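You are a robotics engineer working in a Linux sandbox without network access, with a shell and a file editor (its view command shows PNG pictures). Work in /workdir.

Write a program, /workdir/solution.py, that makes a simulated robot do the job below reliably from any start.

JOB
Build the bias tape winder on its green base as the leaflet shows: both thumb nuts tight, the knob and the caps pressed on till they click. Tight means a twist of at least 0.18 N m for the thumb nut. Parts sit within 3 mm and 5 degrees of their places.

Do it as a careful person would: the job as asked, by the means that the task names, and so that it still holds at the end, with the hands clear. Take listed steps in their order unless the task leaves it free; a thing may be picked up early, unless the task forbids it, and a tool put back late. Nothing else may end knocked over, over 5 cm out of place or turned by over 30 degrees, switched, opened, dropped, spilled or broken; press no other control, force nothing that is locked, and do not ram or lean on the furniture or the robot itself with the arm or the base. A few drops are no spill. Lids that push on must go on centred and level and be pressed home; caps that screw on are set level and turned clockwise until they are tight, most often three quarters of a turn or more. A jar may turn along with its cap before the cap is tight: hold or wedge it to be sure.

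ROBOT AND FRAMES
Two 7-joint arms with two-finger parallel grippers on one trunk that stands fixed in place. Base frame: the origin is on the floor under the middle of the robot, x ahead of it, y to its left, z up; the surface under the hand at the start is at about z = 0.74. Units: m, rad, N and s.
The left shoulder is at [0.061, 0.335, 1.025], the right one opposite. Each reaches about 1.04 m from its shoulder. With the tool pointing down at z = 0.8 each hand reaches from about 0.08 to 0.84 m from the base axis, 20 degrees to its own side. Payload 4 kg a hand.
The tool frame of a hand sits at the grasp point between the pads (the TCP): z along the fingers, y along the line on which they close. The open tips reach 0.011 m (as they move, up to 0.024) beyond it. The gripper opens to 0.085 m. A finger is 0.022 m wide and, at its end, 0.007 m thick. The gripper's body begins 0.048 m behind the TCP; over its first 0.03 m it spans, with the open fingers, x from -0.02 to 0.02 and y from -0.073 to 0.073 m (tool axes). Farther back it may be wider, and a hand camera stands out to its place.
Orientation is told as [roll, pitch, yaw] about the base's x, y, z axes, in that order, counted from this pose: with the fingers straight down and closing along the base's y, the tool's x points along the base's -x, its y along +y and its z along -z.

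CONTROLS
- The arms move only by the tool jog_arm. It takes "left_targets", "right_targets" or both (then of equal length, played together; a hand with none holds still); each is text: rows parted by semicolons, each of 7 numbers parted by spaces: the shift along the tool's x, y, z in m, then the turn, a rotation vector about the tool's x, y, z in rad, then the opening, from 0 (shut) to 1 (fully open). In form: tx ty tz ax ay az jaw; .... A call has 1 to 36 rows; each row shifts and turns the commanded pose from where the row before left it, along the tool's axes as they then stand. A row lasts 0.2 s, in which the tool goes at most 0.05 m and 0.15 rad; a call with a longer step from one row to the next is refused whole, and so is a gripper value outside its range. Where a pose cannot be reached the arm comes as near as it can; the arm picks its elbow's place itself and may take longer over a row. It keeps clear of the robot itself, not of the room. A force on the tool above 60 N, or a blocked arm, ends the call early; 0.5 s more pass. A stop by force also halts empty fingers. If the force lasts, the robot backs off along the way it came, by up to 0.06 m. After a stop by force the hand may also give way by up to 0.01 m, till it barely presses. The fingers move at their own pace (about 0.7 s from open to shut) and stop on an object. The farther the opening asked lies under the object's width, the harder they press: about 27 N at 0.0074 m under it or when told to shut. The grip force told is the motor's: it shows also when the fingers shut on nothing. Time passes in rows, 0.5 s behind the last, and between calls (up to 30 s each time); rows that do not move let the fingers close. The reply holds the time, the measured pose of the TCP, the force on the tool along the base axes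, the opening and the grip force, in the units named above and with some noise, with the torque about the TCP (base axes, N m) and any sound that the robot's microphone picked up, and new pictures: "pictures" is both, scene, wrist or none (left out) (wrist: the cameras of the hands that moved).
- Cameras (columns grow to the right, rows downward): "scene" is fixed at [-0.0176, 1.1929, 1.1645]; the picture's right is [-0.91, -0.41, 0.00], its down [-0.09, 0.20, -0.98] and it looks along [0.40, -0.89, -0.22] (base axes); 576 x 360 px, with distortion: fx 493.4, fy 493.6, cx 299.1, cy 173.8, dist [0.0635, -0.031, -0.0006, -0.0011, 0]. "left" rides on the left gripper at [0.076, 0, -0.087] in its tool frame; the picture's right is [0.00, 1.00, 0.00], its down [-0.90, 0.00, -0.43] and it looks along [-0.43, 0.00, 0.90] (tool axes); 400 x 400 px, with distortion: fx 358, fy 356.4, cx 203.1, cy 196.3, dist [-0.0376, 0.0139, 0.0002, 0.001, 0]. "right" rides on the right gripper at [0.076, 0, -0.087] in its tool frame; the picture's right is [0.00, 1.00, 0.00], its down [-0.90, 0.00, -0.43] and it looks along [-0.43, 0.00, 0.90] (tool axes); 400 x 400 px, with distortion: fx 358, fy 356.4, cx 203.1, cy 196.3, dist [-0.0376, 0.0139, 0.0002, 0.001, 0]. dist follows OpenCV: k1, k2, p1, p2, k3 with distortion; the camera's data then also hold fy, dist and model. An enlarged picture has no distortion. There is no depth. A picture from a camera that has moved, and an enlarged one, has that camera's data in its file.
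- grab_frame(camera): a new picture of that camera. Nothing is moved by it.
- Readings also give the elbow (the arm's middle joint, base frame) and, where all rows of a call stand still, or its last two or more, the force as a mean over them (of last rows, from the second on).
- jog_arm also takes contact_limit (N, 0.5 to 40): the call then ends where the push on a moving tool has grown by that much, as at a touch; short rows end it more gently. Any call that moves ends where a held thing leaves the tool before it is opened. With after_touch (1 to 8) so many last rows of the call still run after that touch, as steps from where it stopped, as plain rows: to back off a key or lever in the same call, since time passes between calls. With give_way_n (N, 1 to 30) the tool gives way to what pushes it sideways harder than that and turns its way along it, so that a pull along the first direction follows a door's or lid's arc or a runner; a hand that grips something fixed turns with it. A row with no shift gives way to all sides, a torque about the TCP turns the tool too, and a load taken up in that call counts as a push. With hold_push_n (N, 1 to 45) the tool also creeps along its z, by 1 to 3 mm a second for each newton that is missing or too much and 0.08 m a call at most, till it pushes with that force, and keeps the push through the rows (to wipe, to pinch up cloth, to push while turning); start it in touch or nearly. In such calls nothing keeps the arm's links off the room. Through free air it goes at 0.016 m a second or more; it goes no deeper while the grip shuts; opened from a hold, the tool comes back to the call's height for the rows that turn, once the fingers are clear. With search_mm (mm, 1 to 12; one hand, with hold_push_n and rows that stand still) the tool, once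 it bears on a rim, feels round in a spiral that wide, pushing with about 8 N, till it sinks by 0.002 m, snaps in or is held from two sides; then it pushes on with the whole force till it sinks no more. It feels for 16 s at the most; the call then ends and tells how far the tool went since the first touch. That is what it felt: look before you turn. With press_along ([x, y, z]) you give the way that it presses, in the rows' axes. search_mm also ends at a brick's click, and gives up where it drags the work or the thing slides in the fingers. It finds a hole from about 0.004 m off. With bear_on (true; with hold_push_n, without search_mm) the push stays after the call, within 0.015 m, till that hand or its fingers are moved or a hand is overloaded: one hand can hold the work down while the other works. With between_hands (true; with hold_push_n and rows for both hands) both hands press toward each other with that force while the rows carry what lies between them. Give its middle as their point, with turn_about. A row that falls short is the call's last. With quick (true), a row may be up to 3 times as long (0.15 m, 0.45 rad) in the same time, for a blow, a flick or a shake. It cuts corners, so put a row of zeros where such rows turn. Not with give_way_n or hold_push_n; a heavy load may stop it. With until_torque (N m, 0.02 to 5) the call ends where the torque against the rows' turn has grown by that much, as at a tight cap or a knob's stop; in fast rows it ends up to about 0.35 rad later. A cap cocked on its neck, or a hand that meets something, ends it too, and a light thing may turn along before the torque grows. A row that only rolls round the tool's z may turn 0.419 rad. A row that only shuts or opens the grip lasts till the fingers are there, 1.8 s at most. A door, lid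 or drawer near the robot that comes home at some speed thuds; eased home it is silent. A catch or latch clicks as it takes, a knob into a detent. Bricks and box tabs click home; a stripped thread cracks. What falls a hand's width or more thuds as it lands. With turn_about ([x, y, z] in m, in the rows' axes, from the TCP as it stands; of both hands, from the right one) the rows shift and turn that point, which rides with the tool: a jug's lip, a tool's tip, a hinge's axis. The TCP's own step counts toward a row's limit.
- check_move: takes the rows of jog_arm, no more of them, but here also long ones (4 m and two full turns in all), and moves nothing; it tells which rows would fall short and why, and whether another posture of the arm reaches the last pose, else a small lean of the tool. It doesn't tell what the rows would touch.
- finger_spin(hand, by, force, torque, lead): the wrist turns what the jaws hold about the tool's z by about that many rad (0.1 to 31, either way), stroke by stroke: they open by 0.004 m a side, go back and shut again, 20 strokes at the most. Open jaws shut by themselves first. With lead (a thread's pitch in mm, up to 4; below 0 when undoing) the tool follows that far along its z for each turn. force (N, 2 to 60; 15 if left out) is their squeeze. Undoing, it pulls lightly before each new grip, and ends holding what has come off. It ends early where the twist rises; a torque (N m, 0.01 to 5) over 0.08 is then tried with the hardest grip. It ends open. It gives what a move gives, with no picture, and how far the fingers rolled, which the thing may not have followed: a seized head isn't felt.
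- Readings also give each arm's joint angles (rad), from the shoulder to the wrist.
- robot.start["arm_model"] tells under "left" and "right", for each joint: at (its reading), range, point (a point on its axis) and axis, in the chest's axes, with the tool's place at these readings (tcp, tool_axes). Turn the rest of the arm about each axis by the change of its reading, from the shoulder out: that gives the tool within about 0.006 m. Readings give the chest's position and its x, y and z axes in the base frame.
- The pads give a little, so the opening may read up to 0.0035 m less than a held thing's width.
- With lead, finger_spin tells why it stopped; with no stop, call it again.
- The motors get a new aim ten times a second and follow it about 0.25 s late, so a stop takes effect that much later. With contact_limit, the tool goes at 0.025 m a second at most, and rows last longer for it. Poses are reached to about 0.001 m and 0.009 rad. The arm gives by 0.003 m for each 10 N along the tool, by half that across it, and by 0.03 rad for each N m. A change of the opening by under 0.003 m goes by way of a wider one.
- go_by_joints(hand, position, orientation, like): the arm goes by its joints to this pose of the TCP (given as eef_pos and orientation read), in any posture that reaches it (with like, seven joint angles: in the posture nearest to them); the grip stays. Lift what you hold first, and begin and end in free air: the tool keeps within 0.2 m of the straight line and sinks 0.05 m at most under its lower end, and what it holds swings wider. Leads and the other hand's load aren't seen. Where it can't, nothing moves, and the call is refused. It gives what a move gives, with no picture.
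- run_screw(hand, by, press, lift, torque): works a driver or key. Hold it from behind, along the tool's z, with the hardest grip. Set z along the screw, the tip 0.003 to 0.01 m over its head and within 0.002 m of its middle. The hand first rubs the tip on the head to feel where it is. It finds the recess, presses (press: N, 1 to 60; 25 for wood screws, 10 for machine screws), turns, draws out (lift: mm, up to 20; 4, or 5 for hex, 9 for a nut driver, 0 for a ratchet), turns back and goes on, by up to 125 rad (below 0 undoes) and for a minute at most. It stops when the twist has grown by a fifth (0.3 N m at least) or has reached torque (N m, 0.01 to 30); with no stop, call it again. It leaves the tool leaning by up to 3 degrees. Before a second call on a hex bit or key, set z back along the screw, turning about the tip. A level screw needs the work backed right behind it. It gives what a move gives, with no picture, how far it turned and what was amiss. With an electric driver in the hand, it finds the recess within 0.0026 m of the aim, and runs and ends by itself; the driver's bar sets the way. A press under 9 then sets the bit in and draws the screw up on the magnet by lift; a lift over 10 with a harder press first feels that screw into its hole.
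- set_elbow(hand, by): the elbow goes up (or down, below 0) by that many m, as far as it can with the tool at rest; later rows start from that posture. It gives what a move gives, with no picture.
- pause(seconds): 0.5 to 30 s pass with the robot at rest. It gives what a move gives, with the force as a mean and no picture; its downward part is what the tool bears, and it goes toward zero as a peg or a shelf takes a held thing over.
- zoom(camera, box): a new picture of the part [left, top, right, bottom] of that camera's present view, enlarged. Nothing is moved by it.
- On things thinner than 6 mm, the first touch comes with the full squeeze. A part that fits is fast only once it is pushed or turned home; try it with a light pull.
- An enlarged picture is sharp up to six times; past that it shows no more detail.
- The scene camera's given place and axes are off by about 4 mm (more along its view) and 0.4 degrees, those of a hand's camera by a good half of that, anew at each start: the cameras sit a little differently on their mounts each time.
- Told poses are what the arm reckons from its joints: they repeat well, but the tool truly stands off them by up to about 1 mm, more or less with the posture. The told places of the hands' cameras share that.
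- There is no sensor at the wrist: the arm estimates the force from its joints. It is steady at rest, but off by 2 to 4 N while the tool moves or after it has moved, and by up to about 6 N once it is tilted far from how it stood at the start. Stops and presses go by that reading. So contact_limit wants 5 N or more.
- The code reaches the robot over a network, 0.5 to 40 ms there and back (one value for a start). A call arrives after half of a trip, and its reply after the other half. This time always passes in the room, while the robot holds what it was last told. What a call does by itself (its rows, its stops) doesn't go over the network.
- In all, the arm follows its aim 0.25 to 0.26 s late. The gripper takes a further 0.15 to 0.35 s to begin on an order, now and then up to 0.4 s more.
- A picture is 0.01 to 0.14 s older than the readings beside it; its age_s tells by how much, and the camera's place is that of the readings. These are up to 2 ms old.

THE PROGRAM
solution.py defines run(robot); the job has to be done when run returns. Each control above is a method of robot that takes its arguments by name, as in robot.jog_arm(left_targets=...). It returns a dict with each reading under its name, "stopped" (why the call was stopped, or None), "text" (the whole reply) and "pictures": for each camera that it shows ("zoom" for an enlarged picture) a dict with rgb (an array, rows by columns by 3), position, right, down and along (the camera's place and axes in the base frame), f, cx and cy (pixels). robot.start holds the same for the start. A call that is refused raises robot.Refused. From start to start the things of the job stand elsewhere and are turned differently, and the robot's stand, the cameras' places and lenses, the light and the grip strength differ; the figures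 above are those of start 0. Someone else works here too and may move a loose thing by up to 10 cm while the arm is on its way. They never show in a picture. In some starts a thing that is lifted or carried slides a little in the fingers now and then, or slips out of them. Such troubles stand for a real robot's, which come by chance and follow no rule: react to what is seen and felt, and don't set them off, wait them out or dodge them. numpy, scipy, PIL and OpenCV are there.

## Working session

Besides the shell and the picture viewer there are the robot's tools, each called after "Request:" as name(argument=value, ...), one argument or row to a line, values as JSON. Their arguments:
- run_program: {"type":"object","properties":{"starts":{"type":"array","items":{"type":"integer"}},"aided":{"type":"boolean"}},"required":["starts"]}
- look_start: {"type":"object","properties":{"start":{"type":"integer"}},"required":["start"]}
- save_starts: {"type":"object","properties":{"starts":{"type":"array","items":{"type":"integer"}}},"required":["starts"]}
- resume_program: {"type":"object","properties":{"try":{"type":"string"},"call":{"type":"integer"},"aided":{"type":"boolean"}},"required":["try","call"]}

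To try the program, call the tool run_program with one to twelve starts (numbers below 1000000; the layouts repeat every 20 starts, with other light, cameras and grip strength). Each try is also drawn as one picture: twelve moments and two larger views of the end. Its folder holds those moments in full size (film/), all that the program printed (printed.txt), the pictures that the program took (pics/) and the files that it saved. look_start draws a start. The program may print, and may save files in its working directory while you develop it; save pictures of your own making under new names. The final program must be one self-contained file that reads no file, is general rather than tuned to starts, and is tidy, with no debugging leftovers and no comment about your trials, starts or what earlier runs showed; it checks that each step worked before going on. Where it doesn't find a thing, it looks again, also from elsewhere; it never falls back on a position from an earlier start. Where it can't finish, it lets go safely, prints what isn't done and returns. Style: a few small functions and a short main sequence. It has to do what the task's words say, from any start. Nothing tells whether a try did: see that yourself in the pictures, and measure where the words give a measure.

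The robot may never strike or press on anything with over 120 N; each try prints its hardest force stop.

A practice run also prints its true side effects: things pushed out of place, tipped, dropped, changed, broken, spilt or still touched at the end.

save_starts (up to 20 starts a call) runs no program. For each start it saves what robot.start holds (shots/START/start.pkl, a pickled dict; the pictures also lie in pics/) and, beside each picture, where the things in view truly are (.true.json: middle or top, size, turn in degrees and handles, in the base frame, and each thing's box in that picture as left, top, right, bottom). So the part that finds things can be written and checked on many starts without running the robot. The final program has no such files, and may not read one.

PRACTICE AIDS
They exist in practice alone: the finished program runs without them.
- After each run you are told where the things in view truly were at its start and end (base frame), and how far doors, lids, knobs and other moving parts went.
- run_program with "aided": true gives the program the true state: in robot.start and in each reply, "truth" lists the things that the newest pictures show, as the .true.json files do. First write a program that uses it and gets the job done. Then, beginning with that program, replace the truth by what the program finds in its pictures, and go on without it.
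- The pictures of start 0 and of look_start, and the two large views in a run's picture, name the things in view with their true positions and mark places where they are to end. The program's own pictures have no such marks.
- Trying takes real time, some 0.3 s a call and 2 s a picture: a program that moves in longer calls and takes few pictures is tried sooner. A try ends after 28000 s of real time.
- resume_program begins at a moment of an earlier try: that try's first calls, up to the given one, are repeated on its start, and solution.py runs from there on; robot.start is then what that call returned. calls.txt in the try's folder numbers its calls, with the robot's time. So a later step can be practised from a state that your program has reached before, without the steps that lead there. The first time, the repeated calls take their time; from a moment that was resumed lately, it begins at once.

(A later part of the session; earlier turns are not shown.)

```bash
cd /workdir && cat src/p2_vision.py src/p3_parts.py
```

```text
# ---------------------------------------------------------------- pictures

class View:
    """An enlarged picture, the pose of its camera, and the (shape, pose) of what may block it."""

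    def __init__(self, picture, told, mount, screens=()):
        self.told, self.camera, self.screens = told, told @ mount, list(screens)
        self.f, self.centre = picture["f"], np.array([picture["cx"], picture["cy"]])
        self.rgb = picture["rgb"]
        self.tones, self.grains = np.log(self.rgb.astype(np.float32) + 20), {}

    def pixels(self, points):
        local = apply(inv(self.camera), points)
        return local[..., :2] / np.maximum(local[..., 2:], 0.01) * self.f + self.centre

    def on_level(self, pixels, z):
        """Where the rays through the pixels meet the level plane at z."""
        flat = (pixels - self.centre) / self.f
        rays = flat @ self.camera[:3, :2].T + self.camera[:3, 2]
        return self.camera[:3, 3] + rays * (z - self.camera[2, 3]) / np.minimum(rays[..., 2:], -0.01)

    def pixel_size(self, point):
        return apply(inv(self.camera), point)[2] / self.f

    @staticmethod
    def sample(image, pixels):
        return cv2.remap(image, pixels.astype(np.float32), None, cv2.INTER_LINEAR, borderMode=cv2.BORDER_REPLICATE)

    def sees(self, points):
        pixels = self.pixels(points)
        seen = np.all((pixels > 2) & (pixels < np.array(self.rgb.shape[1::-1]) - 3), axis=1)
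        for shape, place in self.screens:
            back = inv(place)
            seen[seen] = ~shape.hides(apply(back, points[seen]), apply(back, self.camera[:3, 3]))
        return seen

    def edges(self, shape, place):
        """The shape's edge points in view, with the directions along and across each edge."""
        eye = self.camera[:3, 3]
        points, along = shape.edges(apply(inv(place), eye))
        points, along = apply(place, points), along @ place[:3, :3].T
        seen = self.sees(points)
        return points[seen], along[seen], unit(np.cross(along, points - eye))[seen]

    @cached_property
    def tints(self):
        """Brightness, redness and blueness of each pixel, counted from the commonest warm tint: the table's."""
        tints = cv2.transform(cv2.GaussianBlur(self.tones, (0, 0), 1), np.array([[1 / 3] * 3, [1, -1, 0], [0, -1, 1]]))
        some = tints[::14, ::14].reshape(-1, 3)
        warmth = some[:, 1] - some[:, 2]
        warm = some[warmth >= np.median(warmth)]
        alike = np.exp(-(((warm[:, None] - warm) / (0.3, 0.04, 0.07)) ** 2).sum(2))
        return tints - np.average(warm, axis=0, weights=alike[alike.sum(1).argmax()]).astype(np.float32)

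    def grain(self, blur):
        """The edge in each pixel, as a vector at twice its angle, in units of the picture's noise."""
        blur = round(max(blur, 0.8), 1)
        if blur not in self.grains:
            tones = cv2.GaussianBlur(self.tones, (0, 0), blur)
            dx, dy = cv2.Scharr(tones, -1, 1, 0), cv2.Scharr(tones, -1, 0, 1)
            parts = [cv2.transform(part, np.ones((1, 3))) for part in (dx * dx - dy * dy, 2 * dx * dy)]
            self.grains[blur] = cv2.merge(parts) / (np.median(cv2.magnitude(*parts)[::3, ::3]) + 1e-6)
        return self.grains[blur]

    def normals(self, points, along):
        """The directions that the grain has on edges that run along these lines."""
        way = unit(self.pixels(points + along * 0.1 * MM) - self.pixels(points))
        return np.c_[way[:, 1] ** 2 - way[:, 0] ** 2, -2 * way[:, 0] * way[:, 1]][:, None]

    def edge_offsets(self, points, along, across, span):
        """How far across from each point the picture has an edge, and how clear it is (0 to 1)."""
        pixel = self.pixel_size(points.mean(0))
        span = max(span, 1.2 * pixel)
        offsets = np.linspace(-2.5, 2.5, 31) * span
        grain = self.sample(self.grain(span / pixel / 4), self.pixels(points[:, None] + across[:, None] * offsets[:, None]))
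        slope = np.sqrt(np.maximum(3 * (grain * self.normals(points, along)).sum(2) - 2 * norm(grain, axis=2), 0))
        left, mid, right = slope[:, :-2], slope[:, 1:-1], slope[:, 2:]
        clear = mid ** 2 / (mid ** 2 + 3 * mid + 30) * ((mid >= left) & (mid > right))
        best = np.arange(len(points)), np.argmax(clear * np.exp(-0.5 * (offsets[1:-1] / span) ** 2), axis=1)
        near = np.exp(-0.5 * ((offsets - offsets[1:-1][best[1], None]) / max(1.5 * pixel, span / 3)) ** 2) * slope ** 4
        return near @ offsets / (near.sum(1) + 1e-9), clear[best]

    def agreement(self, shape, place, shifts=np.zeros((1, 3)), tolerance=0.25 * MM):
        """How well the shape's edges show in the picture (0 to 1), for each shift of its pose."""
        points, along, _ = self.edges(shape, place)
        if len(points) < 12:
            return np.zeros(len(shifts))
        points, along = points[::len(points) // 250 + 1], along[::len(points) // 250 + 1]
        middle = points.mean(0)
        pixels = self.pixels(points)[:, None] + self.pixels(middle + shifts) - self.pixels(middle)
        grain = self.sample(self.grain(tolerance / self.pixel_size(middle)), pixels)
        size = cv2.magnitude(*cv2.split(grain))
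        return (np.maximum(2 * (grain * self.normals(points, along)).sum(2) - size, 0) / (size + 20)).mean(0)


def search(view, shape, guesses, reach, pitch=0.7 * MM):
    """The pose that agrees best with the view, among the guesses shifted level by up to reach."""
    steps = np.arange(-int(reach / pitch), int(reach / pitch) + 1) * pitch
    shifts = np.array([(x, y, 0) for x, y in product(steps, steps) if np.hypot(x, y) <= reach])
    scores = np.array([view.agreement(shape, guess, shifts, pitch * 0.6) for guess in guesses])
    guess, shift = np.unravel_index(scores.argmax(), scores.shape)
    return nudged(guesses[guess], shifts[shift])


def robust_step(rows, offsets, weights, span, drift, leeway):
    """The least-squares step that meets the offsets, ignoring outliers and staying within leeway."""
    step = np.zeros(len(leeway))
    for scale in (1.0, 0.6, 0.4, 0.4):
        trust = weights / (1 + ((offsets - rows @ step) / (span * scale)) ** 2) ** 2 / (0.5 * MM) ** 2
        step = np.linalg.solve((rows.T * trust) @ rows + np.diag(leeway ** -2.0),
                               (rows.T * trust) @ offsets - drift / leeway ** 2)
    return step


ON_LEVEL = np.array([0.01, 0.01, 1e-5, 1e-5, 1e-5, 0.2])


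def fit(views, shape, guess, leeway=ON_LEVEL, spans=(1.5, 0.8, 0.4, 0.25), frame=np.eye(4)):
    """The pose at which the shape's edges lie on those of the views, within a leeway along the frame's axes."""
    place, axes = guess, frame[:3, :3]
    for span in np.array(spans) * MM:
        found = []
        for view in views:
            points, along, across = view.edges(shape, place)
            if len(points):
                rows = np.c_[across @ axes, np.cross(points - place[:3, 3], across) @ axes]
                found.append((rows, *view.edge_offsets(points, along, across, span)))
        if found:
            drift = np.r_[(place - guess)[:3, 3] @ axes, turn_of(place @ inv(guess)) @ axes]
            step = robust_step(*map(np.concatenate, zip(*found)), span, drift, leeway)
            place = nudged(place, axes @ step[:3], axes @ step[3:])
    return place


def fit_mount(views, shape, place, spans=(12, 2, 1.5, 1, 0.7, 0.5, 0.4, 0.3)):
    """How the camera truly sits on its mount, and the pose of a shape seen from several sides."""
    mount = np.eye(4)
    leeway = np.r_[ON_LEVEL, [0.002] * 3, [0.004] * 3]
    for span in np.array(spans) * MM:
        found = []
        for view in views:
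            view.camera = view.told @ mount
            points, along, across = view.edges(shape, place)
            axes, eye = view.told[:3, :3], view.camera[:3, 3]
            rows = np.c_[across, np.cross(points - place[:3, 3], across),
                         -across @ axes, -np.cross(points - eye, across) @ axes]
            if span > 5 * MM:
                shift = (search(view, shape, [place], span, 1.2 * MM) - place)[:3, 3]
                found.append((rows, across @ shift, np.full(len(rows), 0.01)))
            elif len(rows):
                found.append((rows, *view.edge_offsets(points, along, across, span)))
        drift = np.r_[np.zeros(6), mount[:3, 3], turn_of(mount)]
        step = robust_step(*map(np.concatenate, zip(*found)), span, drift, leeway)
        place, mount = nudged(place, step[:3], step[3:6]), nudged(mount, step[6:9], step[9:])
    return mount, place


# ---------------------------------------------------------------- the kit

def tint(bright=(-9, 9), red=(-9, 9), blue=(-9, 9)):
    """The lower and upper limits of a tint."""
    return tuple(np.array([bright, red, blue], float).T)


def grey(*bright):
    return tint(bright, (-0.28, -0.04), (0.08, 0.45))


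@dataclass
class Handle:
    """Where the fingers can hold a part (mm)."""
    width: float
    tip: float             # height of the fingertips over the part's foot
    x: float = 0
    ways: int = 24         # from how many sides
    cost: float = 0


@dataclass(eq=False)
class Kind:
    name: str
    tints: list
    handles: list = ()
    symmetry: int = 0      # how often in a turn it looks the same; 0 if it is round
    teeth: int = 0
    squeeze: float = 10    # how far under its width the fingers are told to go (mm)

    def __post_init__(self):
        self.shape = SHAPES[self.name]


BASE = Kind("base", [tint(red=(-9, -0.28), blue=(0, 0.35))], symmetry=1)
LEAFLET = Kind("leaflet", [grey(0.1, 9)], symmetry=1)
PLATE = Kind("bridge plate", [grey(-0.3, 9)], [Handle(38, 1.5, x, 2, abs(x) / 20) for x in (0, -20, 20, -40)], 1)
UPPER_FLANGE = Kind("upper reel flange", [grey(0, 9)], [Handle(22, 5.5)])
LOWER_FLANGE = Kind("lower reel flange", [tint(red=(0.2, 9), blue=(-9, 0.08))], [Handle(32.8, 5.5)], 4)
LARGE_GEAR = Kind("large gear", [grey(-0.3, 9)], [Handle(23.8, 16)], 4, teeth=28)
IDLER = Kind("idler gear", [tint(red=(-9, -0.25), blue=(0.38, 9))], [Handle(23.8, 12.5)], 22, teeth=22)
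SMALL_GEAR = Kind("small gear", [tint(red=(-0.2, 0.2), blue=(-9, -0.25))], [Handle(23.8, 22)], 4, teeth=12)
CRANK = Kind("crank arm", [grey(-9, 0.1)], [Handle(34, 2, ways=2), Handle(8, 16, CRANK_PIN[0], cost=2)], 1)
NUT = Kind("thumb nut", [tint(red=(-9, 0.18), blue=(-9, -0.18)), tint((0.33, 9))], [Handle(27.6, 3)])
CORE = Kind("reel core", [tint((-9, dark), (-0.08, 0.12), (-0.15, 0.12)) for dark in (-0.2, -0.4, -0.6)],
            [Handle(40.6, 6)], squeeze=2)
KNOB = Kind("knob", [tint(red=(0.08, 0.3), blue=(-0.25, 0.12))], [Handle(22.4, 8)])
PILLAR = Kind("bridge pillar", [tint((-9, -0.45), (-0.28, -0.02), (0.06, 0.45))], [Handle(18, 6)])
ROLLER = Kind("guide roller", [tint(red=(-0.1, 9), blue=(0.42, 9))], [Handle(18, 2)])
CAP = Kind("cap", [tint(red=(0.25, 9), blue=(0.12, 9))], [Handle(21.8, 3)])
COLLAR = Kind("thrust collar", [grey(-0.8, 9)], [Handle(20, 2)])

# The surest to tell come first: what has been found is blotted out before the next kind is looked for.
BIG_KINDS = PLATE, UPPER_FLANGE, LOWER_FLANGE, LARGE_GEAR
SMALL_KINDS = IDLER, CRANK, NUT, SMALL_GEAR, CORE, KNOB, PILLAR, ROLLER, CAP, COLLAR


@dataclass(eq=False)
class Seat:
    """A part's place on the base (mm)."""
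    kind: Kind
    at: tuple              # None for the pin of the crank
    foot: float
    gates: tuple           # the tops of the pins that the part goes over
    yaw: float = 0
    driver: Kind = None    # the part that it has to be in step with,
    ratio: float = 1       # and how far it turns with that


SEATS = [
    *[Seat(COLLAR, at, 0, (top,)) for at, top in zip(SHAFTS, SHAFT_TOPS)],
    Seat(LARGE_GEAR, SHAFTS[0], 10, SHAFT_TOPS[:1]),
    Seat(IDLER, SHAFTS[1], 10, SHAFT_TOPS[1:2], TURN / 44, LARGE_GEAR, -28 / 22),
    Seat(SMALL_GEAR, SHAFTS[2], 10, SHAFT_TOPS[2:], 0, IDLER, -22 / 12),
    *[Seat(PILLAR, at, 0, (STUD_TOP,)) for at in STUDS],
    Seat(PLATE, (0, 0), 33, (SHAFT_TOPS[2], STUD_TOP)),
    *[Seat(NUT, at, 41, (STUD_TOP,)) for at in STUDS],
    Seat(ROLLER, POST, 41, (POST_TOP,)),
    Seat(CRANK, SHAFTS[0], 43, SHAFT_TOPS[:1], driver=LARGE_GEAR),
    Seat(LOWER_FLANGE, SHAFTS[2], 43, SHAFT_TOPS[2:], driver=SMALL_GEAR),
    Seat(KNOB, None, 56.5, (76,), driver=CRANK),
    Seat(CORE, SHAFTS[2], 46.5, SHAFT_TOPS[2:]),
    Seat(UPPER_FLANGE, SHAFTS[2], 71.5, SHAFT_TOPS[2:]),
    Seat(CAP, SHAFTS[0], 57, SHAFT_TOPS[:1]),
    Seat(CAP, SHAFTS[2], 89, SHAFT_TOPS[2:]),
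]


@dataclass(eq=False)
class Thing:
    kind: Kind
    place: np.ndarray
    seat: Seat = None      # where it has been mounted

    @property
    def middle(self):
        return apply(self.place, self.kind.shape.middle)
```

```bash
cd /workdir && cat src/p4_find.py src/p5_arm.py
```

```text
# ---------------------------------------------------------------- finding things in pictures

TABLE_TOP = (-0.448, -0.197), (0.464, 0.42)  # two corners, in the axes of the base that is screwed to it


def patches(view, tints, z, area):
    """The outlines, on the level z, of the patches of the picture that have one of the tints."""
    for low, high in tints:
        mask = cv2.morphologyEx(cv2.inRange(view.tints, low, high) * area, cv2.MORPH_OPEN, np.ones((3, 3)))
        for outline in cv2.findContours(mask, cv2.RETR_EXTERNAL, cv2.CHAIN_APPROX_NONE)[0]:
            if len(outline) > 25:
                yield view.on_level(outline[:, 0], z)


def spins(kind, place):
    """The pose turned about the thing's middle, in fine steps till it looks the same again."""
    period = TURN / kind.symmetry if kind.symmetry else 0
    count = int(period * kind.shape.size[0] / (10 * MM))
    middle = pose(*kind.shape.middle)
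    return [place @ middle @ pose(yaw=step * period / (2 * count + 1)) @ inv(middle) for step in range(-count, count + 1)]


def guesses_from(patch, kind, level):
    """The poses in which a thing of this kind could make the patch. A long thing may show one end only."""
    shape = kind.shape
    (x, y), sides, angle = cv2.minAreaRect(patch[:, :2].astype(np.float32))
    if not (0.4 * shape.size[0] < max(sides) < 2.2 * shape.radius + 0.012 and 0.55 * shape.size[1] < min(sides)):
        return []
    from_middle = pose(*-shape.middle[:2])
    if shape.radius < 0.1:
        return spins(kind, pose(x, y, level) @ from_middle)
    yaw, slack = np.radians(angle + 90 * (sides[1] > sides[0])), (shape.size[0] - max(sides)) / 2
    return [pose(x, y, level, yaw=yaw + flip + twist) @ pose(end * slack) @ from_middle
            for flip in (0, np.pi) for end in (-1, 1) for twist in (-0.02, 0, 0.02)]


def in_phase(view, kind, place):
    """The pose of a gear, turned by whole teeth so that its square hub agrees with the view too."""
    if kind.teeth <= kind.symmetry:
        return place
    most = kind.teeth // kind.symmetry // 2
    phases = [place @ pose(yaw=tooth * TURN / kind.teeth) for tooth in range(-most, most + 1)]
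    return search(view, SHAPES["square hub"], phases, 0)


def spot(view, kind, level=TABLE_Z, area=1):
    """Where the view may show a thing of this kind: pairs of agreement and pose."""
    for patch in patches(view, kind.tints, level + kind.shape.body[:, 2].mean(), area):
        guesses = guesses_from(patch, kind, level)
        if guesses:
            place = fit([view], kind.shape, search(view, kind.shape, guesses, 10 * MM, 1.1 * MM), spans=(1.2, 0.7))
            yield view.agreement(kind.shape, place)[0], place


def unexplained(view, kit, things):
    """The mask of the pixels that show the table top, or something on it that is none of the things."""
    pixels = np.dstack(np.meshgrid(*map(np.arange, view.rgb.shape[1::-1])))
    area = cv2.inRange(apply(inv(kit), view.on_level(pixels, TABLE_Z))[..., :2], *TABLE_TOP) // 255
    for thing in things:
        for loft in thing.kind.shape.lofts:
            outline = cv2.convexHull(view.pixels(apply(thing.place, loft.rings.reshape(-1, 3))).astype(np.int32))
            cv2.polylines(cv2.fillConvexPoly(area, outline, 0), [outline], True, 0, 3)
    return area


def find_parts(views, kind, kit, things):
    """Adds to the things those parts of this kind that are missing from them and show in the views."""
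    missing = sum(seat.kind is kind for seat in SEATS) - sum(thing.kind is kind for thing in things)
    if missing:
        found = [pair for view in views for pair in spot(view, kind, area=unexplained(view, kit, things))]
        for agreement, place in sorted(found, key=lambda pair: -pair[0]):
            twin = any(thing.kind is kind and apart(thing.place, place) < kind.shape.size[0] for thing in things)
            if missing and agreement > 0.28 and not twin:
                things.append(Thing(kind, place))
                missing -= 1


def find_leaflet(views, kit, things):
    """Adds the leaflet to the things: its foot is the straight front edge of what is white behind the base."""
    white = [patch for view in views for patch in patches(view, LEAFLET.tints, TABLE_Z, unexplained(view, kit, things))
             if norm(np.ptp(patch, axis=0)) > 0.06 and patch[:, 0].min() > kit[0, 3] + 0.1]
    if white:
        edges = []
        for yaw in np.arange(-0.3, 0.3, 0.005) + yaw_of(kit):
            points = apply(pose(yaw=-yaw), np.concatenate(white))
            edges.append((points[points[:, 1] < np.percentile(points[:, 1], 0.3) + 5 * MM], yaw))
        edge, yaw = max(edges, key=lambda pair: len(pair[0]))
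        things.append(Thing(LEAFLET, pose(yaw=yaw) @ pose(*(edge.min(0) + edge.max(0)) / 2)))


def identify(views, kit, things):
    for kind in BIG_KINDS:
        find_parts(views, kind, kit, things)
    if not any(thing.kind is LEAFLET for thing in things):
        find_leaflet(views, kit, things)
    for kind in SMALL_KINDS:
        find_parts(views, kind, kit, things)


# ---------------------------------------------------------------- arms
# A hand's pose has its z up along the fingers and its x away from the camera.

FULL_GAP = 0.085
TRAVEL_Z = 0.935
TO_TOOL = np.array([-1, 1, -1, -1, 1, -1])
UPPER_ARM, FOREARM, WRIST = 0.421, 0.314, (0, 0, 0.31)
EASY_JOINTS = np.array([(-2, 2), (0, 1.9), (-1, 1), (0.35, 2.42), (-1.9, 1.9), (0.15, 1.98), (-2.75, 2.75)])
STILL = np.zeros(6)


def tip_depth(gap):
    """How far the fingertips reach beyond the TCP."""
    return 0.024 - 0.013 * (max(gap, 0) / FULL_GAP) ** 2.2


def finger_boxes(gap):
    """The limits in x, y and z (mm) of boxes round the fingers."""
    inner, tip = gap / 2 / MM, -tip_depth(gap) / MM
    return [((-width, width), np.sort(side * (inner + np.array(across))), tip + np.array(up)) for side in (-1, 1)
            for width, across, up in ((11.5, (0, 8), (-0.5, 38)), (12, (3, 16), (14, 40)), (19, (5, 32), (34, 75)))]


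class Arm:
    """One arm, with the pose that it was last told to take (aim) and its last readings."""

    def __init__(self, robot, name):
        self.robot, self.name, self.side = robot, name, 1 if name == "left" else -1
        self.shoulder = np.array([0.061, 0.335 * self.side, 1.025])
        self.sounds = []
        self.note(robot.start)
        self.lose_aim()
        self.opening = min(self.gap, FULL_GAP)
        self.lens = lens = (robot.start["pictures"].get(name) or robot.grab_frame(camera=name)["pictures"][name])
        axes = Rotation.from_matrix(np.c_[lens["right"], lens["down"], lens["along"]])
        self.camera, self.mount = inv(self.pose) @ pose(*lens["position"], *axes.as_euler("xyz")), np.eye(4)
        self.park = self.from_polar(0.42, 0.55 * self.side, 1.03, 0, 0, 0)
        self.kit = None    # the pose of the base as this arm measures it
        self.held = None   # the pose of a part in the hand

    @property
    def parked(self):
        return apart(self.pose, self.park) < 0.02

    def note(self, reply):
        self.reply = reply
        self.pose = pose(*reply[f"{self.name}_eef_pos"], *reply[f"{self.name}_orientation"])
        self.gap = reply[f"{self.name}_finger_gap"]
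        self.force = np.array(reply[f"{self.name}_force"])
        self.joints = np.array(reply[f"{self.name}_joint angles"])
        self.sounds += re.findall(r"\w+", " ".join(re.findall("heard:(.*)", reply["text"])))
        return reply

    def lose_aim(self):
        self.aim, self.rests = self.pose, 0

    def track_aim(self):
        """At rest in free air the pose scatters round the aim, so its running mean tells the aim."""
        self.rests = min(self.rests + 1, 5)
        self.aim = nudged(self.aim, (self.pose - self.aim)[:3, 3] / self.rests,
                          turn_of(self.pose @ inv(self.aim)) / self.rests)

    def posture(self, hand):
        """The joint angles for a pose of the hand, with the elbow on top."""
        x, y, z = apply(hand, WRIST) - self.shoulder
        bend = np.arccos(np.clip((x * x + y * y + z * z - UPPER_ARM ** 2 - FOREARM ** 2) / (2 * UPPER_ARM * FOREARM), -1, 1))
        lift = np.arctan2(np.hypot(x, y), z) - np.arctan2(FOREARM * np.sin(bend), UPPER_ARM + FOREARM * np.cos(bend))
        bearing = np.arctan2(y, x)
        wrist = inv(pose(pitch=lift + bend, yaw=bearing)) @ hand @ pose(roll=np.pi)
        return np.array([-self.side * bearing, lift, 0, bend, self.side * np.arctan2(wrist[1, 2], wrist[0, 2]),
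                         tilt_of(wrist), self.side * np.arctan2(wrist[2, 1], -wrist[2, 0])])

    def strain(self, hand):
        """Near 0 for an easy pose, over 1 for one that is out of reach."""
        return np.sum(((self.posture(hand) - EASY_JOINTS.mean(1)) / np.ptp(EASY_JOINTS, axis=1) * 2) ** 8)

    def polar(self, hand):
        """The wrist's radius and bearing from the shoulder; the hand's height, roll, pitch and turn from mid-range."""
        x, y, _ = apply(hand, WRIST) - self.shoulder
        roll, pitch, yaw = Rotation.from_matrix(hand[:3, :3]).as_euler("xyz")
        return np.array([np.hypot(x, y), np.arctan2(y, x), hand[2, 3], roll, pitch, wrapped(yaw - np.arctan2(y, x) - np.pi)])

    def from_polar(self, radius, bearing, z, roll, pitch, twist):
        hand = pose(roll=roll, pitch=pitch, yaw=twist + bearing + np.pi)
        x, y, _ = self.shoulder - apply(hand, WRIST)
        return nudged(hand, (x + radius * np.cos(bearing), y + radius * np.sin(bearing), z))

    def rows(self, targets, step, turn=0.14):
        """Rows from the aim through the targets, on arcs round the shoulder."""
        way = [self.aim]
        for target in targets:
            start, end = self.polar(way[-1]), self.polar(target)
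            change = end - start
            angle = norm(change[3:5]) + abs(change[1] + change[5])
            length = norm([change[0], change[1] * max(start[0], end[0]), change[2]])
            length += norm(WRIST) * (norm(change[3:5]) + abs(change[1] + change[5]) * max(norm(start[3:5]), norm(end[3:5])))
            way += [self.from_polar(*p) for p in np.linspace(start, end, int(max(length / step, angle / turn)) + 2)[1:]]
        moves = [inv(a) @ b for a, b in zip(way, way[1:])]
        return [np.r_[move[:3, 3], turn_of(move)] * TO_TOOL for move in moves]

    def jog(self, rows, **options):
        """Plays rows; tells whether they ran to their end."""
        for first in range(0, len(rows), 36):
            text = "; ".join(" ".join(f"{value:.6f}" for value in (*row, self.opening / FULL_GAP))
                             for row in rows[first:first + 36])
            reply = self.note(self.robot.jog_arm(**{f"{self.name}_targets": text}, **options))
            if reply["stopped"] or "out of reach" in reply["text"]:
                self.lose_aim()
                return False
        return True

    def move(self, *targets, step=0.045, rest=0, **options):
        """Moves through the targets; tells whether nothing stopped the hand."""
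        done = self.jog(self.rows(targets, step) + [STILL] * rest, **options)
        if done:
            self.aim = targets[-1]
            if rest > 1 and apart(self.pose, self.aim) < 0.003 and abs(self.force[2]) < 4:
                self.track_aim()
        return done

    def sink(self, z, force):
        """Goes slowly down to the height z, for as long as the force gets the hand any farther."""
        before = np.inf
        while z + 1.5 * MM < self.pose[2, 3] < before - 1.5 * MM:
            before, start, rests = self.pose[2, 3], self.aim, self.rests
            if not self.move(raised(start, z - start[2, 3]), step=0.002, contact_limit=force) and "row's line" in self.reply["text"]:
                self.aim, self.rests = raised(start, (self.pose - start)[2, 3]), min(rests, 1)

    def unwind(self, hand):
        """Goes by the joints to a pose in free air, into the posture with the elbow on top."""
        self.note(self.robot.go_by_joints(hand=self.name, position=hand[:3, 3].tolist(), like=self.posture(hand).tolist(),
                                          orientation=Rotation.from_matrix(hand[:3, :3]).as_euler("xyz").tolist()))
        self.lose_aim()

    def travel(self, hand, gap=None):
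        """Goes up to the travelling height, across, and down to the pose; the fingers go to gap on the way."""
        if self.aim[2, 3] < TRAVEL_Z - MM:
            self.expect(self.move(aloft(self.aim), step=0.035))
        self.opening = self.opening if gap is None else gap
        arrived = self.move(aloft(hand))
        self.expect(not self.reply["stopped"])
        if not arrived or np.abs(self.joints - self.posture(aloft(hand)))[:5].max() > 1.7:
            self.unwind(aloft(hand, TRAVEL_Z + 0.03))
        self.expect(self.move(hand, step=0.03, rest=2))

    def expect(self, arrived):
        if not arrived:
            raise Trouble(f"the {self.name} hand was stopped on its way")

    def set_opening(self, gap):
        self.opening = np.clip(gap, 0, FULL_GAP)
        self.jog([STILL] * 2)

    def look(self, point=None, radius=1.0, screens=()):
        """An enlarged picture of the ball round point, or the whole picture."""
        lens, corner, half = self.lens, (0, 0), 200
        if point is not None:
            x, y, z = apply(inv(self.pose @ self.camera @ self.mount), point)
            half = int(np.clip(radius * lens["f"] / z, 50, 200))
            corner = np.clip(np.array([x, y]) / z * lens["f"] + (lens["cx"], lens["cy"]) - half, 0, 400 - 2 * half)
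        left, top = map(int, corner)
        reply = self.robot.zoom(camera=self.name, box=[left, top, left + 2 * half, top + 2 * half])
        fingers = Shape(*[block(*box) for box in finger_boxes(self.gap)])
        return View(reply["pictures"]["zoom"], self.pose @ self.camera, self.mount, [(fingers, self.pose), *screens])


def aloft(hand, z=TRAVEL_Z):
    return raised(hand, max(0, z - hand[2, 3]))
```

```bash
cd /workdir && cat src/p6_plan.py src/p7_task.py
```

```text
# ---------------------------------------------------------------- choosing grips

PALM = 0.048          # from the TCP
FINGER_ROOM = 0.011   # how much wider than a part the fingers open
BODY_BOXES = [((-21, 21), (-45, 45), (48, 80)), ((-40, 40), (-45, 45), (78, 150)), ((-70, 70), (-70, 70), (150, 360)),
              ((-98, -20), (-22, 22), (68, 150))]


@dataclass
class Plan:
    cost: float
    arm: Arm
    part: Thing
    width: float
    grip: np.ndarray      # the pose of the hand in the part's axes
    goal: np.ndarray      # the pose of the part in the base's axes


def grips(kind, leans=(0, -0.2, 0.2, -0.4, 0.4)):
    """The cost, the width and the pose of the hand in the part's axes for each way to hold it."""
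    for handle, lean in product(kind.handles, leans):
        for way in range(handle.ways):
            tips = pose(handle.x * MM, 0, (handle.tip + 11 * abs(np.sin(lean))) * MM, 0, lean, TURN * way / handle.ways)
            yield handle.cost + 4 * abs(lean), handle.width * MM, tips @ pose(z=tip_depth(handle.width * MM))


def crowding(hand, gap, clouds):
    """Near 0 if the hand has room among the clouds of points, 3 where it touches one."""
    boxes = np.array(finger_boxes(gap) + BODY_BOXES) * MM
    total = 0
    for cloud in clouds:
        local = apply(inv(hand), cloud)
        local = local[np.abs(local[:, :2]).max(1) < 0.12][:, None]
        room = np.maximum(boxes[..., 0] - local, local - boxes[..., 1]).max(2).min(initial=1)
        total += 3 * np.exp(-room / (3 * MM))
    return total


def effort_among(things):
    """A function that tells how hard it is for an arm to have its hand in a pose among the things."""
    clouds, known = [apply(thing.place, thing.kind.shape.cloud) for thing in things], {}

    def effort(arm, hand, gap):
        strain = max(arm.strain(hand), arm.strain(aloft(hand)))
        if strain > 1.2:
            return np.inf
        key = (hand.round(4) + 0).tobytes(), gap
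        if key not in known:
            known[key] = crowding(hand, gap, clouds)
        return strain + known[key] + 0.1 * arm.parked

    return effort


def drop_of(seat, grip):
    """How far the part has to slide down its pin by itself, because the palm would meet the pin."""
    return 0 if seat.kind is PLATE else max(0, (seat.gates[0] + 4 - seat.foot) * MM - grip[2, 3] - PALM)


def best_plan(arms, things, part, seat, goal):
    """The easiest way for one hand to take the part to the goal, or None."""
    effort = effort_among([thing for thing in things if thing is not part])
    goals = [goal @ pose(yaw=yaw) for yaw in np.linspace(0, TURN, part.kind.symmetry or 24, endpoint=False)]
    picks = [(cost + effort(arm, part.place @ grip, width + FINGER_ROOM), arm, width, grip)
             for cost, width, grip in grips(part.kind) for arm in arms]
    limit, best = 9, None
    for cost, arm, width, grip in sorted(picks, key=lambda pick: pick[0]):
        for end in goals if cost < limit else ():
            total = cost + effort(arm, raised(things[0].place @ end @ grip, drop_of(seat, grip)), width + FINGER_ROOM)
            if total < limit:
                limit, best = total, Plan(total, arm, part, width, grip, end)
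    return best


# ---------------------------------------------------------------- looking round

BASE_Z = TABLE_Z + 0.014
OVERVIEW = [(-0.07, 0.08), (-0.07, 0.33), (0.16, 0.33), (0.14, 0.08)]  # from the base, each arm to its own side


class Bench:
    """The arms and the things on the table, the base first."""

    def __init__(self, robot):
        self.arms = [Arm(robot, "left"), Arm(robot, "right")]
        self.things = []
        for arm in self.arms:
            arm.unwind(arm.park)

    @property
    def kit(self):
        return self.things[0].place

    def loose(self, kind):
        return [thing for thing in self.things if thing.kind is kind and not thing.seat]

    def mounted(self, kind):
        return next(thing for thing in self.things if thing.kind is kind and thing.seat)

    def screens(self, part):
        """The things that may stand in front of the part in a picture."""
        return [(thing.kind.shape, thing.place) for thing in self.things if thing is not part and thing.kind is not LEAFLET
                and norm(thing.middle - part.middle) < thing.kind.shape.radius + part.kind.shape.radius + 0.03]

    def travel(self, arm, hand, gap=None):
        """Takes a hand to a pose, with the other one out of the way."""
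        for other in self.arms:
            if other is not arm and not other.parked:
                other.travel(other.park)
        arm.travel(hand, gap)


def overview(bench, arm, x, y):
    """A picture of the table round a point, from high up."""
    hands = {lean: pose(x, y, TABLE_Z, yaw=arm.side * np.pi / 2) @ pose(roll=lean) @ pose(z=0.25, pitch=0.25)
             for lean in np.arange(-0.3, 0.31, 0.05)}
    bench.travel(arm, hands[min(hands, key=lambda lean: arm.strain(hands[lean]) + 3 * abs(lean))], FULL_GAP)
    return arm.look()


def find_base(bench):
    for x, y in product((0.48, 0.62, 0.36), (0.05, -0.2, 0.25)):
        view = overview(bench, bench.arms[y < 0], x, y)
        agreement, place = max(spot(view, BASE, BASE_Z), key=lambda pair: pair[0], default=(0, None))
        if agreement > 0.35:
            bench.things.append(Thing(BASE, place))
            return
    raise Trouble("the base is not to be seen")


def survey(bench):
    """Looks over the table with both cameras, checks their mounts against the base and finds the parts."""
    x, y, z = bench.kit[:3, 3]
    views = []
    for arm in bench.arms:
        high, low = [overview(bench, arm, x + dx, y + dy * arm.side) for dx, dy in OVERVIEW], []
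        for yaw in (0, np.pi):
            bench.travel(arm, pose(x, y, z + 0.16, yaw=yaw + 0.25 * arm.side))
            low.append(arm.look())
        arm.mount, arm.kit = fit_mount([high[0], high[-1], *low], BASE.shape, bench.kit)
        for view in high + low:
            view.camera = view.told @ arm.mount
        if min(view.agreement(BASE.shape, arm.kit)[0] for view in low) < 0.3:
            raise Trouble(f"the pictures of the {arm.name} camera do not agree on the base")
        bench.things[0].place = arm.kit
        views += high
    identify(views, bench.kit, bench.things)


def look_again(bench, kind, near):
    """Looks for the missing parts, first near a point and then all over the table, till one of this kind shows."""
    x, y, _ = bench.kit[:3, 3]
    grid = [(x + dx, y + dy) for dx in (-0.11, 0.04, 0.19) for dy in (-0.38, -0.22, -0.05, 0.05, 0.22, 0.38)]
    for point in sorted(grid, key=lambda point: norm(near[:2] - point)):
        identify([overview(bench, bench.arms[int(point[1] < y)], *point)], bench.kit, bench.things)
        if bench.loose(kind):
            return
    raise Trouble(f"no {kind.name} is to be seen")


def inspect(bench, arm, part, reach, heights=(0,), leeway=ON_LEVEL):
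    """Brings the part's pose up to date from a close picture; tells whether the picture shows it."""
    kind = part.kind
    view = arm.look(part.middle + (0, 0, np.mean(heights)), kind.shape.radius + reach + np.ptp(heights) / 3,
                    bench.screens(part))
    guesses = [raised(spun, height) for height in heights
               for spun in (spins(kind, part.place) if kind.symmetry > 1 and len(heights) == 1 else [part.place])]
    place = in_phase(view, kind, fit([view], kind.shape, search(view, kind.shape, guesses, reach), leeway))
    shows = view.agreement(kind.shape, place)[0] > 0.33
    if shows:
        part.place = place
    return shows


def reach_over(bench, part, height, gap):
    """Takes the handier arm's fingertips to a height over the top of a mounted part, and returns that arm."""
    effort = effort_among([thing for thing in bench.things if thing is not part])
    x, y, z = part.place[:3, 3] + (0, 0, part.kind.shape.high[2] + tip_depth(gap))
    ways = [(arm, pose(x, y, z, yaw=yaw_of(arm.aim) + turn), abs(turn) / 20)
            for arm in bench.arms for turn in np.arange(-6, 6) * TURN / 12]
    arm, hand, _ = min(ways, key=lambda way: effort(way[0], way[1], gap) + way[2])
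    bench.travel(arm, raised(hand, height), gap)
    return arm


# ---------------------------------------------------------------- handling parts

TOUCH = 9   # N
IN_HAND = np.array([0.001, 0.0005, 0.004, 0.002, 0.1, 0.1])
ON_PIN = np.array([0.0005, 0.0005, 0.003, 0.01, 0.01, 0.2])
NUDGES = [(0, 0), (0, 0), (1.5, 0), (-1.5, 0), (0, 1.5), (0, -1.5), (3, 0), (-3, 0)]


def goal_of(bench, seat):
    """The seat's pose in the base's axes, in step with the part that drives it."""
    if not seat.driver:
        return pose(*np.r_[seat.at, seat.foot] * MM)
    driver = bench.mounted(seat.driver)
    if driver is not bench.things[-1]:
        inspect(bench, reach_over(bench, driver, 0.02, FULL_GAP), driver, 1.5 * MM)
    place = inv(bench.kit) @ driver.place
    x, y = np.array(seat.at) * MM if seat.at else apply(place, np.r_[CRANK_PIN, 0] * MM)[:2]
    ahead = wrapped(yaw_of(place) - driver.seat.yaw, TURN / driver.kind.symmetry)
    return pose(x, y, seat.foot * MM, yaw=seat.yaw + seat.ratio * ahead)


def choose(bench, seat, near):
    goal = goal_of(bench, seat)
    if not bench.loose(seat.kind):
        look_again(bench, seat.kind, near)
    plans = [best_plan(bench.arms, bench.things, part, seat, goal) for part in bench.loose(seat.kind)]
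    if not any(plans):
        raise Trouble(f"no hand can get at the {seat.kind.name}")
    return min(filter(None, plans), key=lambda plan: plan.cost)


def pick(bench, plan):
    arm, part, name = plan.arm, plan.part, plan.part.kind.name
    bench.travel(arm, raised(part.place @ plan.grip, 0.05), plan.width + FINGER_ROOM)
    expected = part.place
    if not inspect(bench, arm, part, 8 * MM):
        raise Lost(f"the {name} is not where it was")
    if apart(part.place, expected) > 5 * MM or abs(yaw_of(inv(expected) @ part.place)) > 0.12:
        raise Trouble(f"the {name} lies otherwise than it seemed")
    hand = part.place @ plan.grip
    arm.move(raised(hand, 0.045), hand, step=0.005, rest=1, contact_limit=TOUCH)
    if apart(arm.pose, hand) > 3 * MM:
        raise Lost(f"the fingers met something at the {name}")
    arm.set_opening(plan.width - part.kind.squeeze * MM)
    if abs(arm.gap - plan.width) > 4 * MM:
        raise Lost(f"the fingers missed the {name}")
    arm.held = inv(arm.pose) @ part.place
    arm.held[1, 3] = inv(plan.grip)[1, 3]


def check_hold(arm, kind):
    """Brings the pose of the part in the hand up to date from a picture."""
    place = arm.pose @ arm.held
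    view = arm.look(apply(place, kind.shape.middle), kind.shape.radius + 8 * MM)
    place = search(view, kind.shape, [raised(place, -slide) for slide in np.arange(-4, 12, 0.8) * MM], 0.8 * MM)
    place = fit([view], kind.shape, place, IN_HAND, (2.5, 2, 1.5, 1, 0.7, 0.4, 0.25), arm.pose)
    if view.agreement(kind.shape, place)[0] < 0.3:
        raise Lost(f"the {kind.name} does not show in the fingers")
    arm.held = inv(arm.pose) @ place


def hand_for(arm, kind, goal):
    """The pose of the hand that puts the held part at the goal."""
    if not kind.symmetry:
        goal = goal @ pose(yaw=yaw_of(inv(goal) @ arm.aim @ arm.held))
    return goal @ inv(arm.held)


def pass_gate(arm, kind, goal, gate, end):
    """Threads the held part over a pin that ends at the height gate over the goal, and on down to the height end."""
    for x, y in NUDGES:
        check_hold(arm, kind)
        hand = hand_for(arm, kind, goal) @ pose(x * MM, y * MM)
        arm.move(raised(hand, gate + 5 * MM), step=0.004, rest=2)
        arm.sink(hand[2, 3] + end, TOUCH)
        if arm.pose[2, 3] - hand[2, 3] < gate - 4 * MM:
            return
        arm.move(raised(arm.aim, 12 * MM), step=0.004, rest=2)
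    raise Trouble(f"the {kind.name} does not go on")


def insert(bench, plan, seat):
    arm, goal = plan.arm, plan.arm.kit @ plan.goal
    gates = (np.array(seat.gates) - seat.foot) * MM
    bench.travel(arm, raised(goal @ plan.grip, gates[0] + 15 * MM))
    for gate, end in zip(gates, [*gates[1:] + 15 * MM, drop_of(seat, plan.grip)]):
        pass_gate(arm, seat.kind, goal, gate, end)
    let_go(arm)
    plan.part.place = goal
    if not inspect(bench, arm, plan.part, 1 * MM, np.arange(0, gates[-1], MM)[:30], ON_PIN):
        raise Lost(f"the {seat.kind.name} does not show in its place")
    if (plan.part.place - goal)[2, 3] > (10 if seat.kind is NUT else 2.5) * MM:
        raise Trouble(f"the {seat.kind.name} has not gone all the way down")


def let_go(arm):
    arm.set_opening(arm.gap + FINGER_ROOM)
    arm.held = None
    arm.move(raised(arm.aim, 0.04), step=0.015, rest=2)


def mount(bench, seat):
    """Puts a part on the seat; begins anew where a step fails."""
    near = bench.kit[:3, 3]
    for _ in range(6):
        plan = choose(bench, seat, near)
        try:
            pick(bench, plan)
            insert(bench, plan, seat)
        except Lost as trouble:
            print(f"{trouble}; looking again")
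            near = plan.arm.pose[:3, 3]
            bench.things.remove(plan.part)
            let_go(plan.arm)
        except Trouble as trouble:
            print(f"{trouble}; trying again")
            if plan.arm.held is not None:
                raise
        else:
            bench.things.remove(plan.part)
            bench.things.append(Thing(seat.kind, plan.part.place, seat))
            return bench.things[-1]
    raise Trouble(f"the {seat.kind.name} could not be mounted")


# ---------------------------------------------------------------- fastening

LEAD = 1.25       # mm a turn
TIGHTEN = 0.3     # N m
STROKE = 4.8      # rad


def run_down(arm, nut):
    """Spins the nut down its stud with a light grip, which slips once the nut bears."""
    seat, width = arm.kit @ pose(*np.r_[nut.seat.at, nut.seat.foot] * MM), NUT.handles[0].width * MM
    way = max(0, (nut.place - seat)[2, 3])
    hand = nudged(arm.aim, (seat - arm.aim)[:3, 3] + (0, 0, way + 6 * MM + tip_depth(width)))
    hand = arm.from_polar(*arm.polar(hand)[:5], STROKE / 2)
    arm.move(raised(hand, 0.02), rest=2)
    arm.sink(hand[2, 3], TOUCH)
    descent = LEAD * MM * STROKE / TURN
    for _ in range(round(way / descent)):
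        for arm.opening, row in ((width - 4 * MM, (0, 0, descent, 0, 0, STROKE)), (width + 8 * MM, (0, 0, 0, 0, 0, -STROKE))):
            if not arm.jog([STILL] + [np.array(row) / 12] * 12):
                raise Trouble("the hand was stopped at the thumb nut")


def tighten(bench, nut):
    arm = reach_over(bench, nut, 0.015, NUT.handles[0].width * MM + FINGER_ROOM)
    run_down(arm, nut)
    for _ in range(4):
        reply = arm.note(arm.robot.finger_spin(hand=arm.name, by=6, force=50, torque=TIGHTEN, lead=LEAD))
        if "stopped" in reply["text"]:
            break
    arm.lose_aim()
    let_go(arm)
    inspect(bench, arm, nut, 1 * MM, np.arange(-10, 1) * MM, ON_PIN)


def press_home(bench):
    """Presses the knob and the caps with shut fingers till each has clicked in."""
    parts = [thing for thing in reversed(bench.things) if thing.seat and thing.kind in (KNOB, CAP)]
    for force, part in product((20, 30, 40), parts):
        arm = reach_over(bench, part, 0.008, 0)
        above = arm.aim
        arm.move(raised(above, -0.007))
        arm.jog([STILL] * 6, hold_push_n=force)
        arm.lose_aim()
        arm.move(raised(above, 0.015), step=0.015, rest=2)
        if sum(hand.sounds.count("snap") - hand.sounds.count("pop") for hand in bench.arms) >= len(parts):
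            return
    raise Trouble(f"the {parts[0].kind.name} did not click in")
```

```bash
cd /workdir && cat hooks.py exp.py build.sh dev.py montage.py
```

```text
# ---- development hooks
import pickle, time, traceback, os
np.set_printoptions(precision=2,suppress=True,linewidth=170)
LOG=[]; TAG=['']; TR=open('trace.txt','w'); CALLS=[0]; CLOCK=[0]; TRUTH=[None]
def six(T): return np.r_[T[:3,3]*1e3,Rotation.from_matrix(T[:3,:3]).as_euler('xyz',degrees=True)]
def log(*a): print('%4d %6.1f'%(CALLS[0],CLOCK[0]),*[('%.2f'%x if isinstance(x,(float,np.floating)) else x) for x in a],file=TR,flush=True)
class Spy:
    def __init__(s,r): s.r=r; s.start=r.start; s.Refused=r.Refused
    def __getattr__(s,n):
        f=getattr(s.r,n)
        def g(**k):
            CALLS[0]+=1
            try: o=f(**k)
            except s.Refused as e: log('  REFUSED',n,e); raise
            CLOCK[0]=o.get('clock',CLOCK[0])
            if 'truth' in o: TRUTH[0]=o['truth']
            ex=[l for l in o['text'].split('\n') if not l.startswith(('left_','right_','clock','chest','left joints','right joints','stops so','truth'))]
            if n not in('zoom','grab_frame','check_move') and (ex or o['stopped']):
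                h=k.get('hand') or ('left' if 'left_targets' in k else 'right')
                log('  >',n,{a:b for a,b in k.items() if not a.endswith('targets') and a not in('like','position','orientation')},'z %.1f'%(o[h+'_eef_pos'][2]*1e3),'F',o[h+'_force'],'T',o[h+'_torque'],'gap',o[h+'_finger_gap']*1e3,o[h+'_finger_force'],' | '.join(ex).replace('the force on the tool changed by as much as was asked','CONTACT').replace("; the commanded pose now lies on the row's line, as far along as the tool got",'')[:400])
            return o
        return g
_look=Arm.look
def look_(self,*a,**k):
    v=_look(self,*a,**k)
    LOG.append(dict(tag=TAG[0]+'/'+traceback.extract_stack()[-2].name,arm=self.name,pose=self.pose,gap=self.gap,mount=self.mount,told=v.told,f=v.f,c=v.centre,rgb=v.rgb,clock=CLOCK[0],call=CALLS[0],kit=self.kit,held=self.held,truth=TRUTH[0],fits=[]))
    v.index=len(LOG)-1
    return v
Arm.look=look_
_fit=fit
def fit(views,shape,guess,*a,**k):
    P=_fit(views,shape,guess,*a,**k); v=views[0]
    if traceback.extract_stack()[-2].name!='spot':
        n=[n for n,s in SHAPES.items() if s is shape][0]; ag=v.agreement(shape,P)[0]; l=LOG[v.index]; l['fits'].append((n,guess,P))
        c=apply(P,shape.middle); T=[t for t in (l['truth'] or []) if n.split()[-1] in t['name']]; t=min(T,key=lambda t:norm(c-t['centre'])) if T else None
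        if l['held'] is not None: guess=l['pose']@l['held']
        log('  fit',v.index,l['tag'].split('/')[1],l['arm'][0],'agr %.2f'%ag,'d',np.r_[(P-guess)[:3,3]@l['pose'][:3,:3]*1e3,np.degrees(turn_of(P@inv(guess))@l['pose'][:3,:3])].round(1),*(('err',((c-t['centre'])@l['pose'][:3,:3]*1e3).round(1),'tilt',t['tilt']) if t else ()))
    return P
def dump(): pickle.dump(LOG,open('log.pkl','wb'))
KINDS={k.name:k for k in (BASE,LEAFLET)+BIG_KINDS+SMALL_KINDS}
def save_state(b,i,tag=''):
    st=dict(i=i,calls=CALLS[0],things=[(t.kind.name,t.place,SEATS.index(t.seat) if t.seat else None) for t in b.things],arms=[{k:v for k,v in vars(a).items() if k not in('robot','reply','lens')}|dict(lens={k:v for k,v in a.lens.items() if k!='rgb'}) for a in b.arms])
    pickle.dump(st,open(f'state_{i}{tag}.pkl','wb'))
def load_state(robot,f):
    st=pickle.load(open(f,'rb')); b=Bench.__new__(Bench); b.arms=[]
    for d in st['arms']:
        a=Arm.__new__(Arm); vars(a).update(d); a.robot=robot; b.arms.append(a)
    b.things=[Thing(KINDS[n],P,None if s is None else SEATS[s]) for n,P,s in st['things']]; CALLS[0]=st['calls']
    return b,st['i']
SPIN=lambda:True; RESUME=None; UNTIL=99
def run(robot):
    robot=Spy(robot); t0=time.time()
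    try:
        if RESUME: bench,first=load_state(robot,RESUME)
        else:
            bench=Bench(robot); find_base(bench); survey(bench); first=0
            log('found',len(bench.things),[six(a.kit)[[0,1,5]] for a in bench.arms])
        for i,seat in list(enumerate(SEATS))[first:UNTIL]:
            save_state(bench,i); TAG[0]=f'{i} {seat.kind.name}'; log('=====',i,seat.kind.name,'real %.0f'%(time.time()-t0))
            part=mount(bench,seat)
            if seat.kind is NUT and SPIN(): tighten(bench,part)
            if seat.kind in (KNOB,CAP): press_home(bench)
            log('mounted',seat.kind.name,six(inv(bench.kit)@part.place))
        save_state(bench,i+1)
        for a in bench.arms: a.travel(a.park)
    except Exception: save_state(bench,i,'x'); log(traceback.format_exc()); print(traceback.format_exc()[-600:])
    finally: dump()
_print=print
def print(*a,**k):
    if 'file' not in k: log('!!',*a)
    _print(*a,**k)
_sink=Arm.sink
def sink_(s,z,f): _sink(s,z,f); log('  sunk short',(s.pose[2,3]-z)*1e3,'F',s.force,'gap',s.gap*1e3,s.reply[s.name+'_finger_force'])
Arm.sink=sink_
_pick=pick
def pick(b,p): log('  plan',p.arm.name,p.cost,'lean',tilt_of(p.grip),'at',six(p.part.place)[[0,1,2,5]]); _pick(b,p)
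SPIN=lambda:TAG[0].startswith('9')
cat src/p*.py hooks.py exp.py > solution.py && python -c "
import ast;ast.parse(open('/workdir/solution.py').read())"
import glob,pickle,json,time,sys
for _f in sorted(glob.glob('/workdir/src/p*.py')): exec(compile(open(_f).read(),_f,'exec'))
from montage import montage
from ortho0 import load
np.set_printoptions(precision=2,suppress=True,linewidth=170)
def overlay(v,items,k=2,col=(0,255,0),gamma=0.8,flip=True):
    im=cv2.resize((255*(v.rgb[...,::-1]/255)**gamma).astype('u1'),None,fx=k,fy=k,interpolation=cv2.INTER_CUBIC)
    for sh,T in items:
        for u in (v.pixels(v.edges(sh,T)[0])+0.5)*k-0.5:
            if k>=2: cv2.circle(im,tuple(int(round(a*8)) for a in u),7,col,-1,cv2.LINE_AA,3)
            else: im[int(round(u[1])),int(round(u[0]))]=col
    return im[::-1,::-1].copy() if flip else im
def six(T): return np.r_[T[:3,3]*1e3,Rotation.from_matrix(T[:3,:3]).as_euler('xyz',degrees=True)]
def mkview(l,mount=None,fing=True):
    t=l['told']; pic=dict(right=t[:3,0],down=t[:3,1],along=t[:3,2],position=t[:3,3],f=l['f'],cx=l['c'][0],cy=l['c'][1],rgb=l['rgb'])
    return View(pic,t,l['mount'] if mount is None else mount,[(Shape(*fingers(l['gap'])),l['pose'])] if fing else [])
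def getlog(n): return pickle.load(open(glob.glob('/workdir/runs/%03d_*/log.pkl'%n)[0],'rb'))
def alllines(sh,eye):
    lines = sh.rims + [line for loft in sh.lofts for line in loft.flanks(eye)]
    return list(map(np.concatenate, zip(*lines)))
def shapefit(build,par,groups,spans=(1,0.7,0.5,0.4,0.3,0.25,0.2,0.2),sig=0.7):
    """groups: [views, guess, leeway]"""
    names=list(par); x0=np.array([par[k] for k in names],float)+0.0013; x=x0.copy(); T=[g[1] for g in groups]; n=len(x); G=len(groups)
    for span in np.array(spans)*MM:
        sh=build(**dict(zip(names,x))); shs=[build(**dict(zip(names,x+1e-4*e))) for e in np.eye(n)]; F=[]
        for gi,(views,_,_) in enumerate(groups):
            for v in views:
                eye=apply(inv(T[gi]),v.camera[:3,3]); p,a=alllines(sh,eye); P=apply(T[gi],p); A=a@T[gi][:3,:3].T
                m=~sh.hides(p,eye)&~sh.holds(p)&v.sees(P)
                if not m.any(): continue
                ac=unit(np.cross(A,P-v.camera[:3,3]))[m]; rows=np.zeros((m.sum(),n+6*G))
                for k,s2 in enumerate(shs):
                    p2=alllines(s2,eye)[0]
                    if len(p2)==len(p): rows[:,k]=np.clip((((p2-p)@T[gi][:3,:3].T)[m]*ac).sum(1)/1e-7,-3,3)
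                rows[:,n+6*gi:n+6*gi+6]=np.c_[ac,np.cross(P[m]-T[gi][:3,3],ac)]
                F.append((rows,*v.edge_offsets(P[m],A[m],ac,span)))
        drift=np.concatenate([(x-x0)*MM]+[np.r_[t[:3,3]-g[1][:3,3],turn_of(t@inv(g[1]))] for t,g in zip(T,groups)])
        st=robust_step(*map(np.concatenate,zip(*F)),span,drift,np.concatenate([np.full(n,sig*MM)]+[g[2] for g in groups]))
        x=x+st[:n]/MM; T=[nudged(t,st[n+6*i:n+6*i+3],st[n+6*i+3:n+6*i+6]) for i,t in enumerate(T)]
    print({k:round(float(v),2) for k,v in zip(names,x)})
    return build(**dict(zip(names,x))),T
def truth(s):
    out=[]
    for c in ('scene','left','right'):
        for t in json.load(open(f'/workdir/shots/{s%20}/pics/000_{c}.true.json'))['things']:
            if not any(o['name']==t['name'] and o['centre']==t['centre'] for o in out): out.append(t)
    return out
S9=[0,2,4,7,8,9,10,11,12,16,18,19]
def log9(s): return pickle.load(open(f'/workdir/runs/009_start{s}/log.pkl','rb'))
import sys, cv2, numpy as np
def montage(ims, cols, out=None, size=None, labels=None):
    ims=[cv2.imread(i) if isinstance(i,str) else i for i in ims]
    if size: ims=[cv2.resize(i,(int(i.shape[1]*size/max(i.shape[:2])),int(i.shape[0]*size/max(i.shape[:2]))),interpolation=cv2.INTER_AREA if max(i.shape[:2])>size else cv2.INTER_CUBIC) for i in ims]
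    h=max(i.shape[0] for i in ims); w=max(i.shape[1] for i in ims)
    rows=(len(ims)+cols-1)//cols
    M=np.zeros((rows*h,cols*w,3),np.uint8)
    for k,i in enumerate(ims):
        r,c=divmod(k,cols); M[r*h:r*h+i.shape[0],c*w:c*w+i.shape[1]]=i
        if labels: cv2.putText(M,str(labels[k]),(c*w+3,r*h+14),0,0.45,(0,255,255),1)
    if out: cv2.imwrite(out,M)
    return M
if __name__=='__main__':
    import os
    montage(sys.argv[4:],int(sys.argv[2]),sys.argv[1],int(sys.argv[3]) or None,[os.path.basename(a)[:-4] for a in sys.argv[4:]])
```

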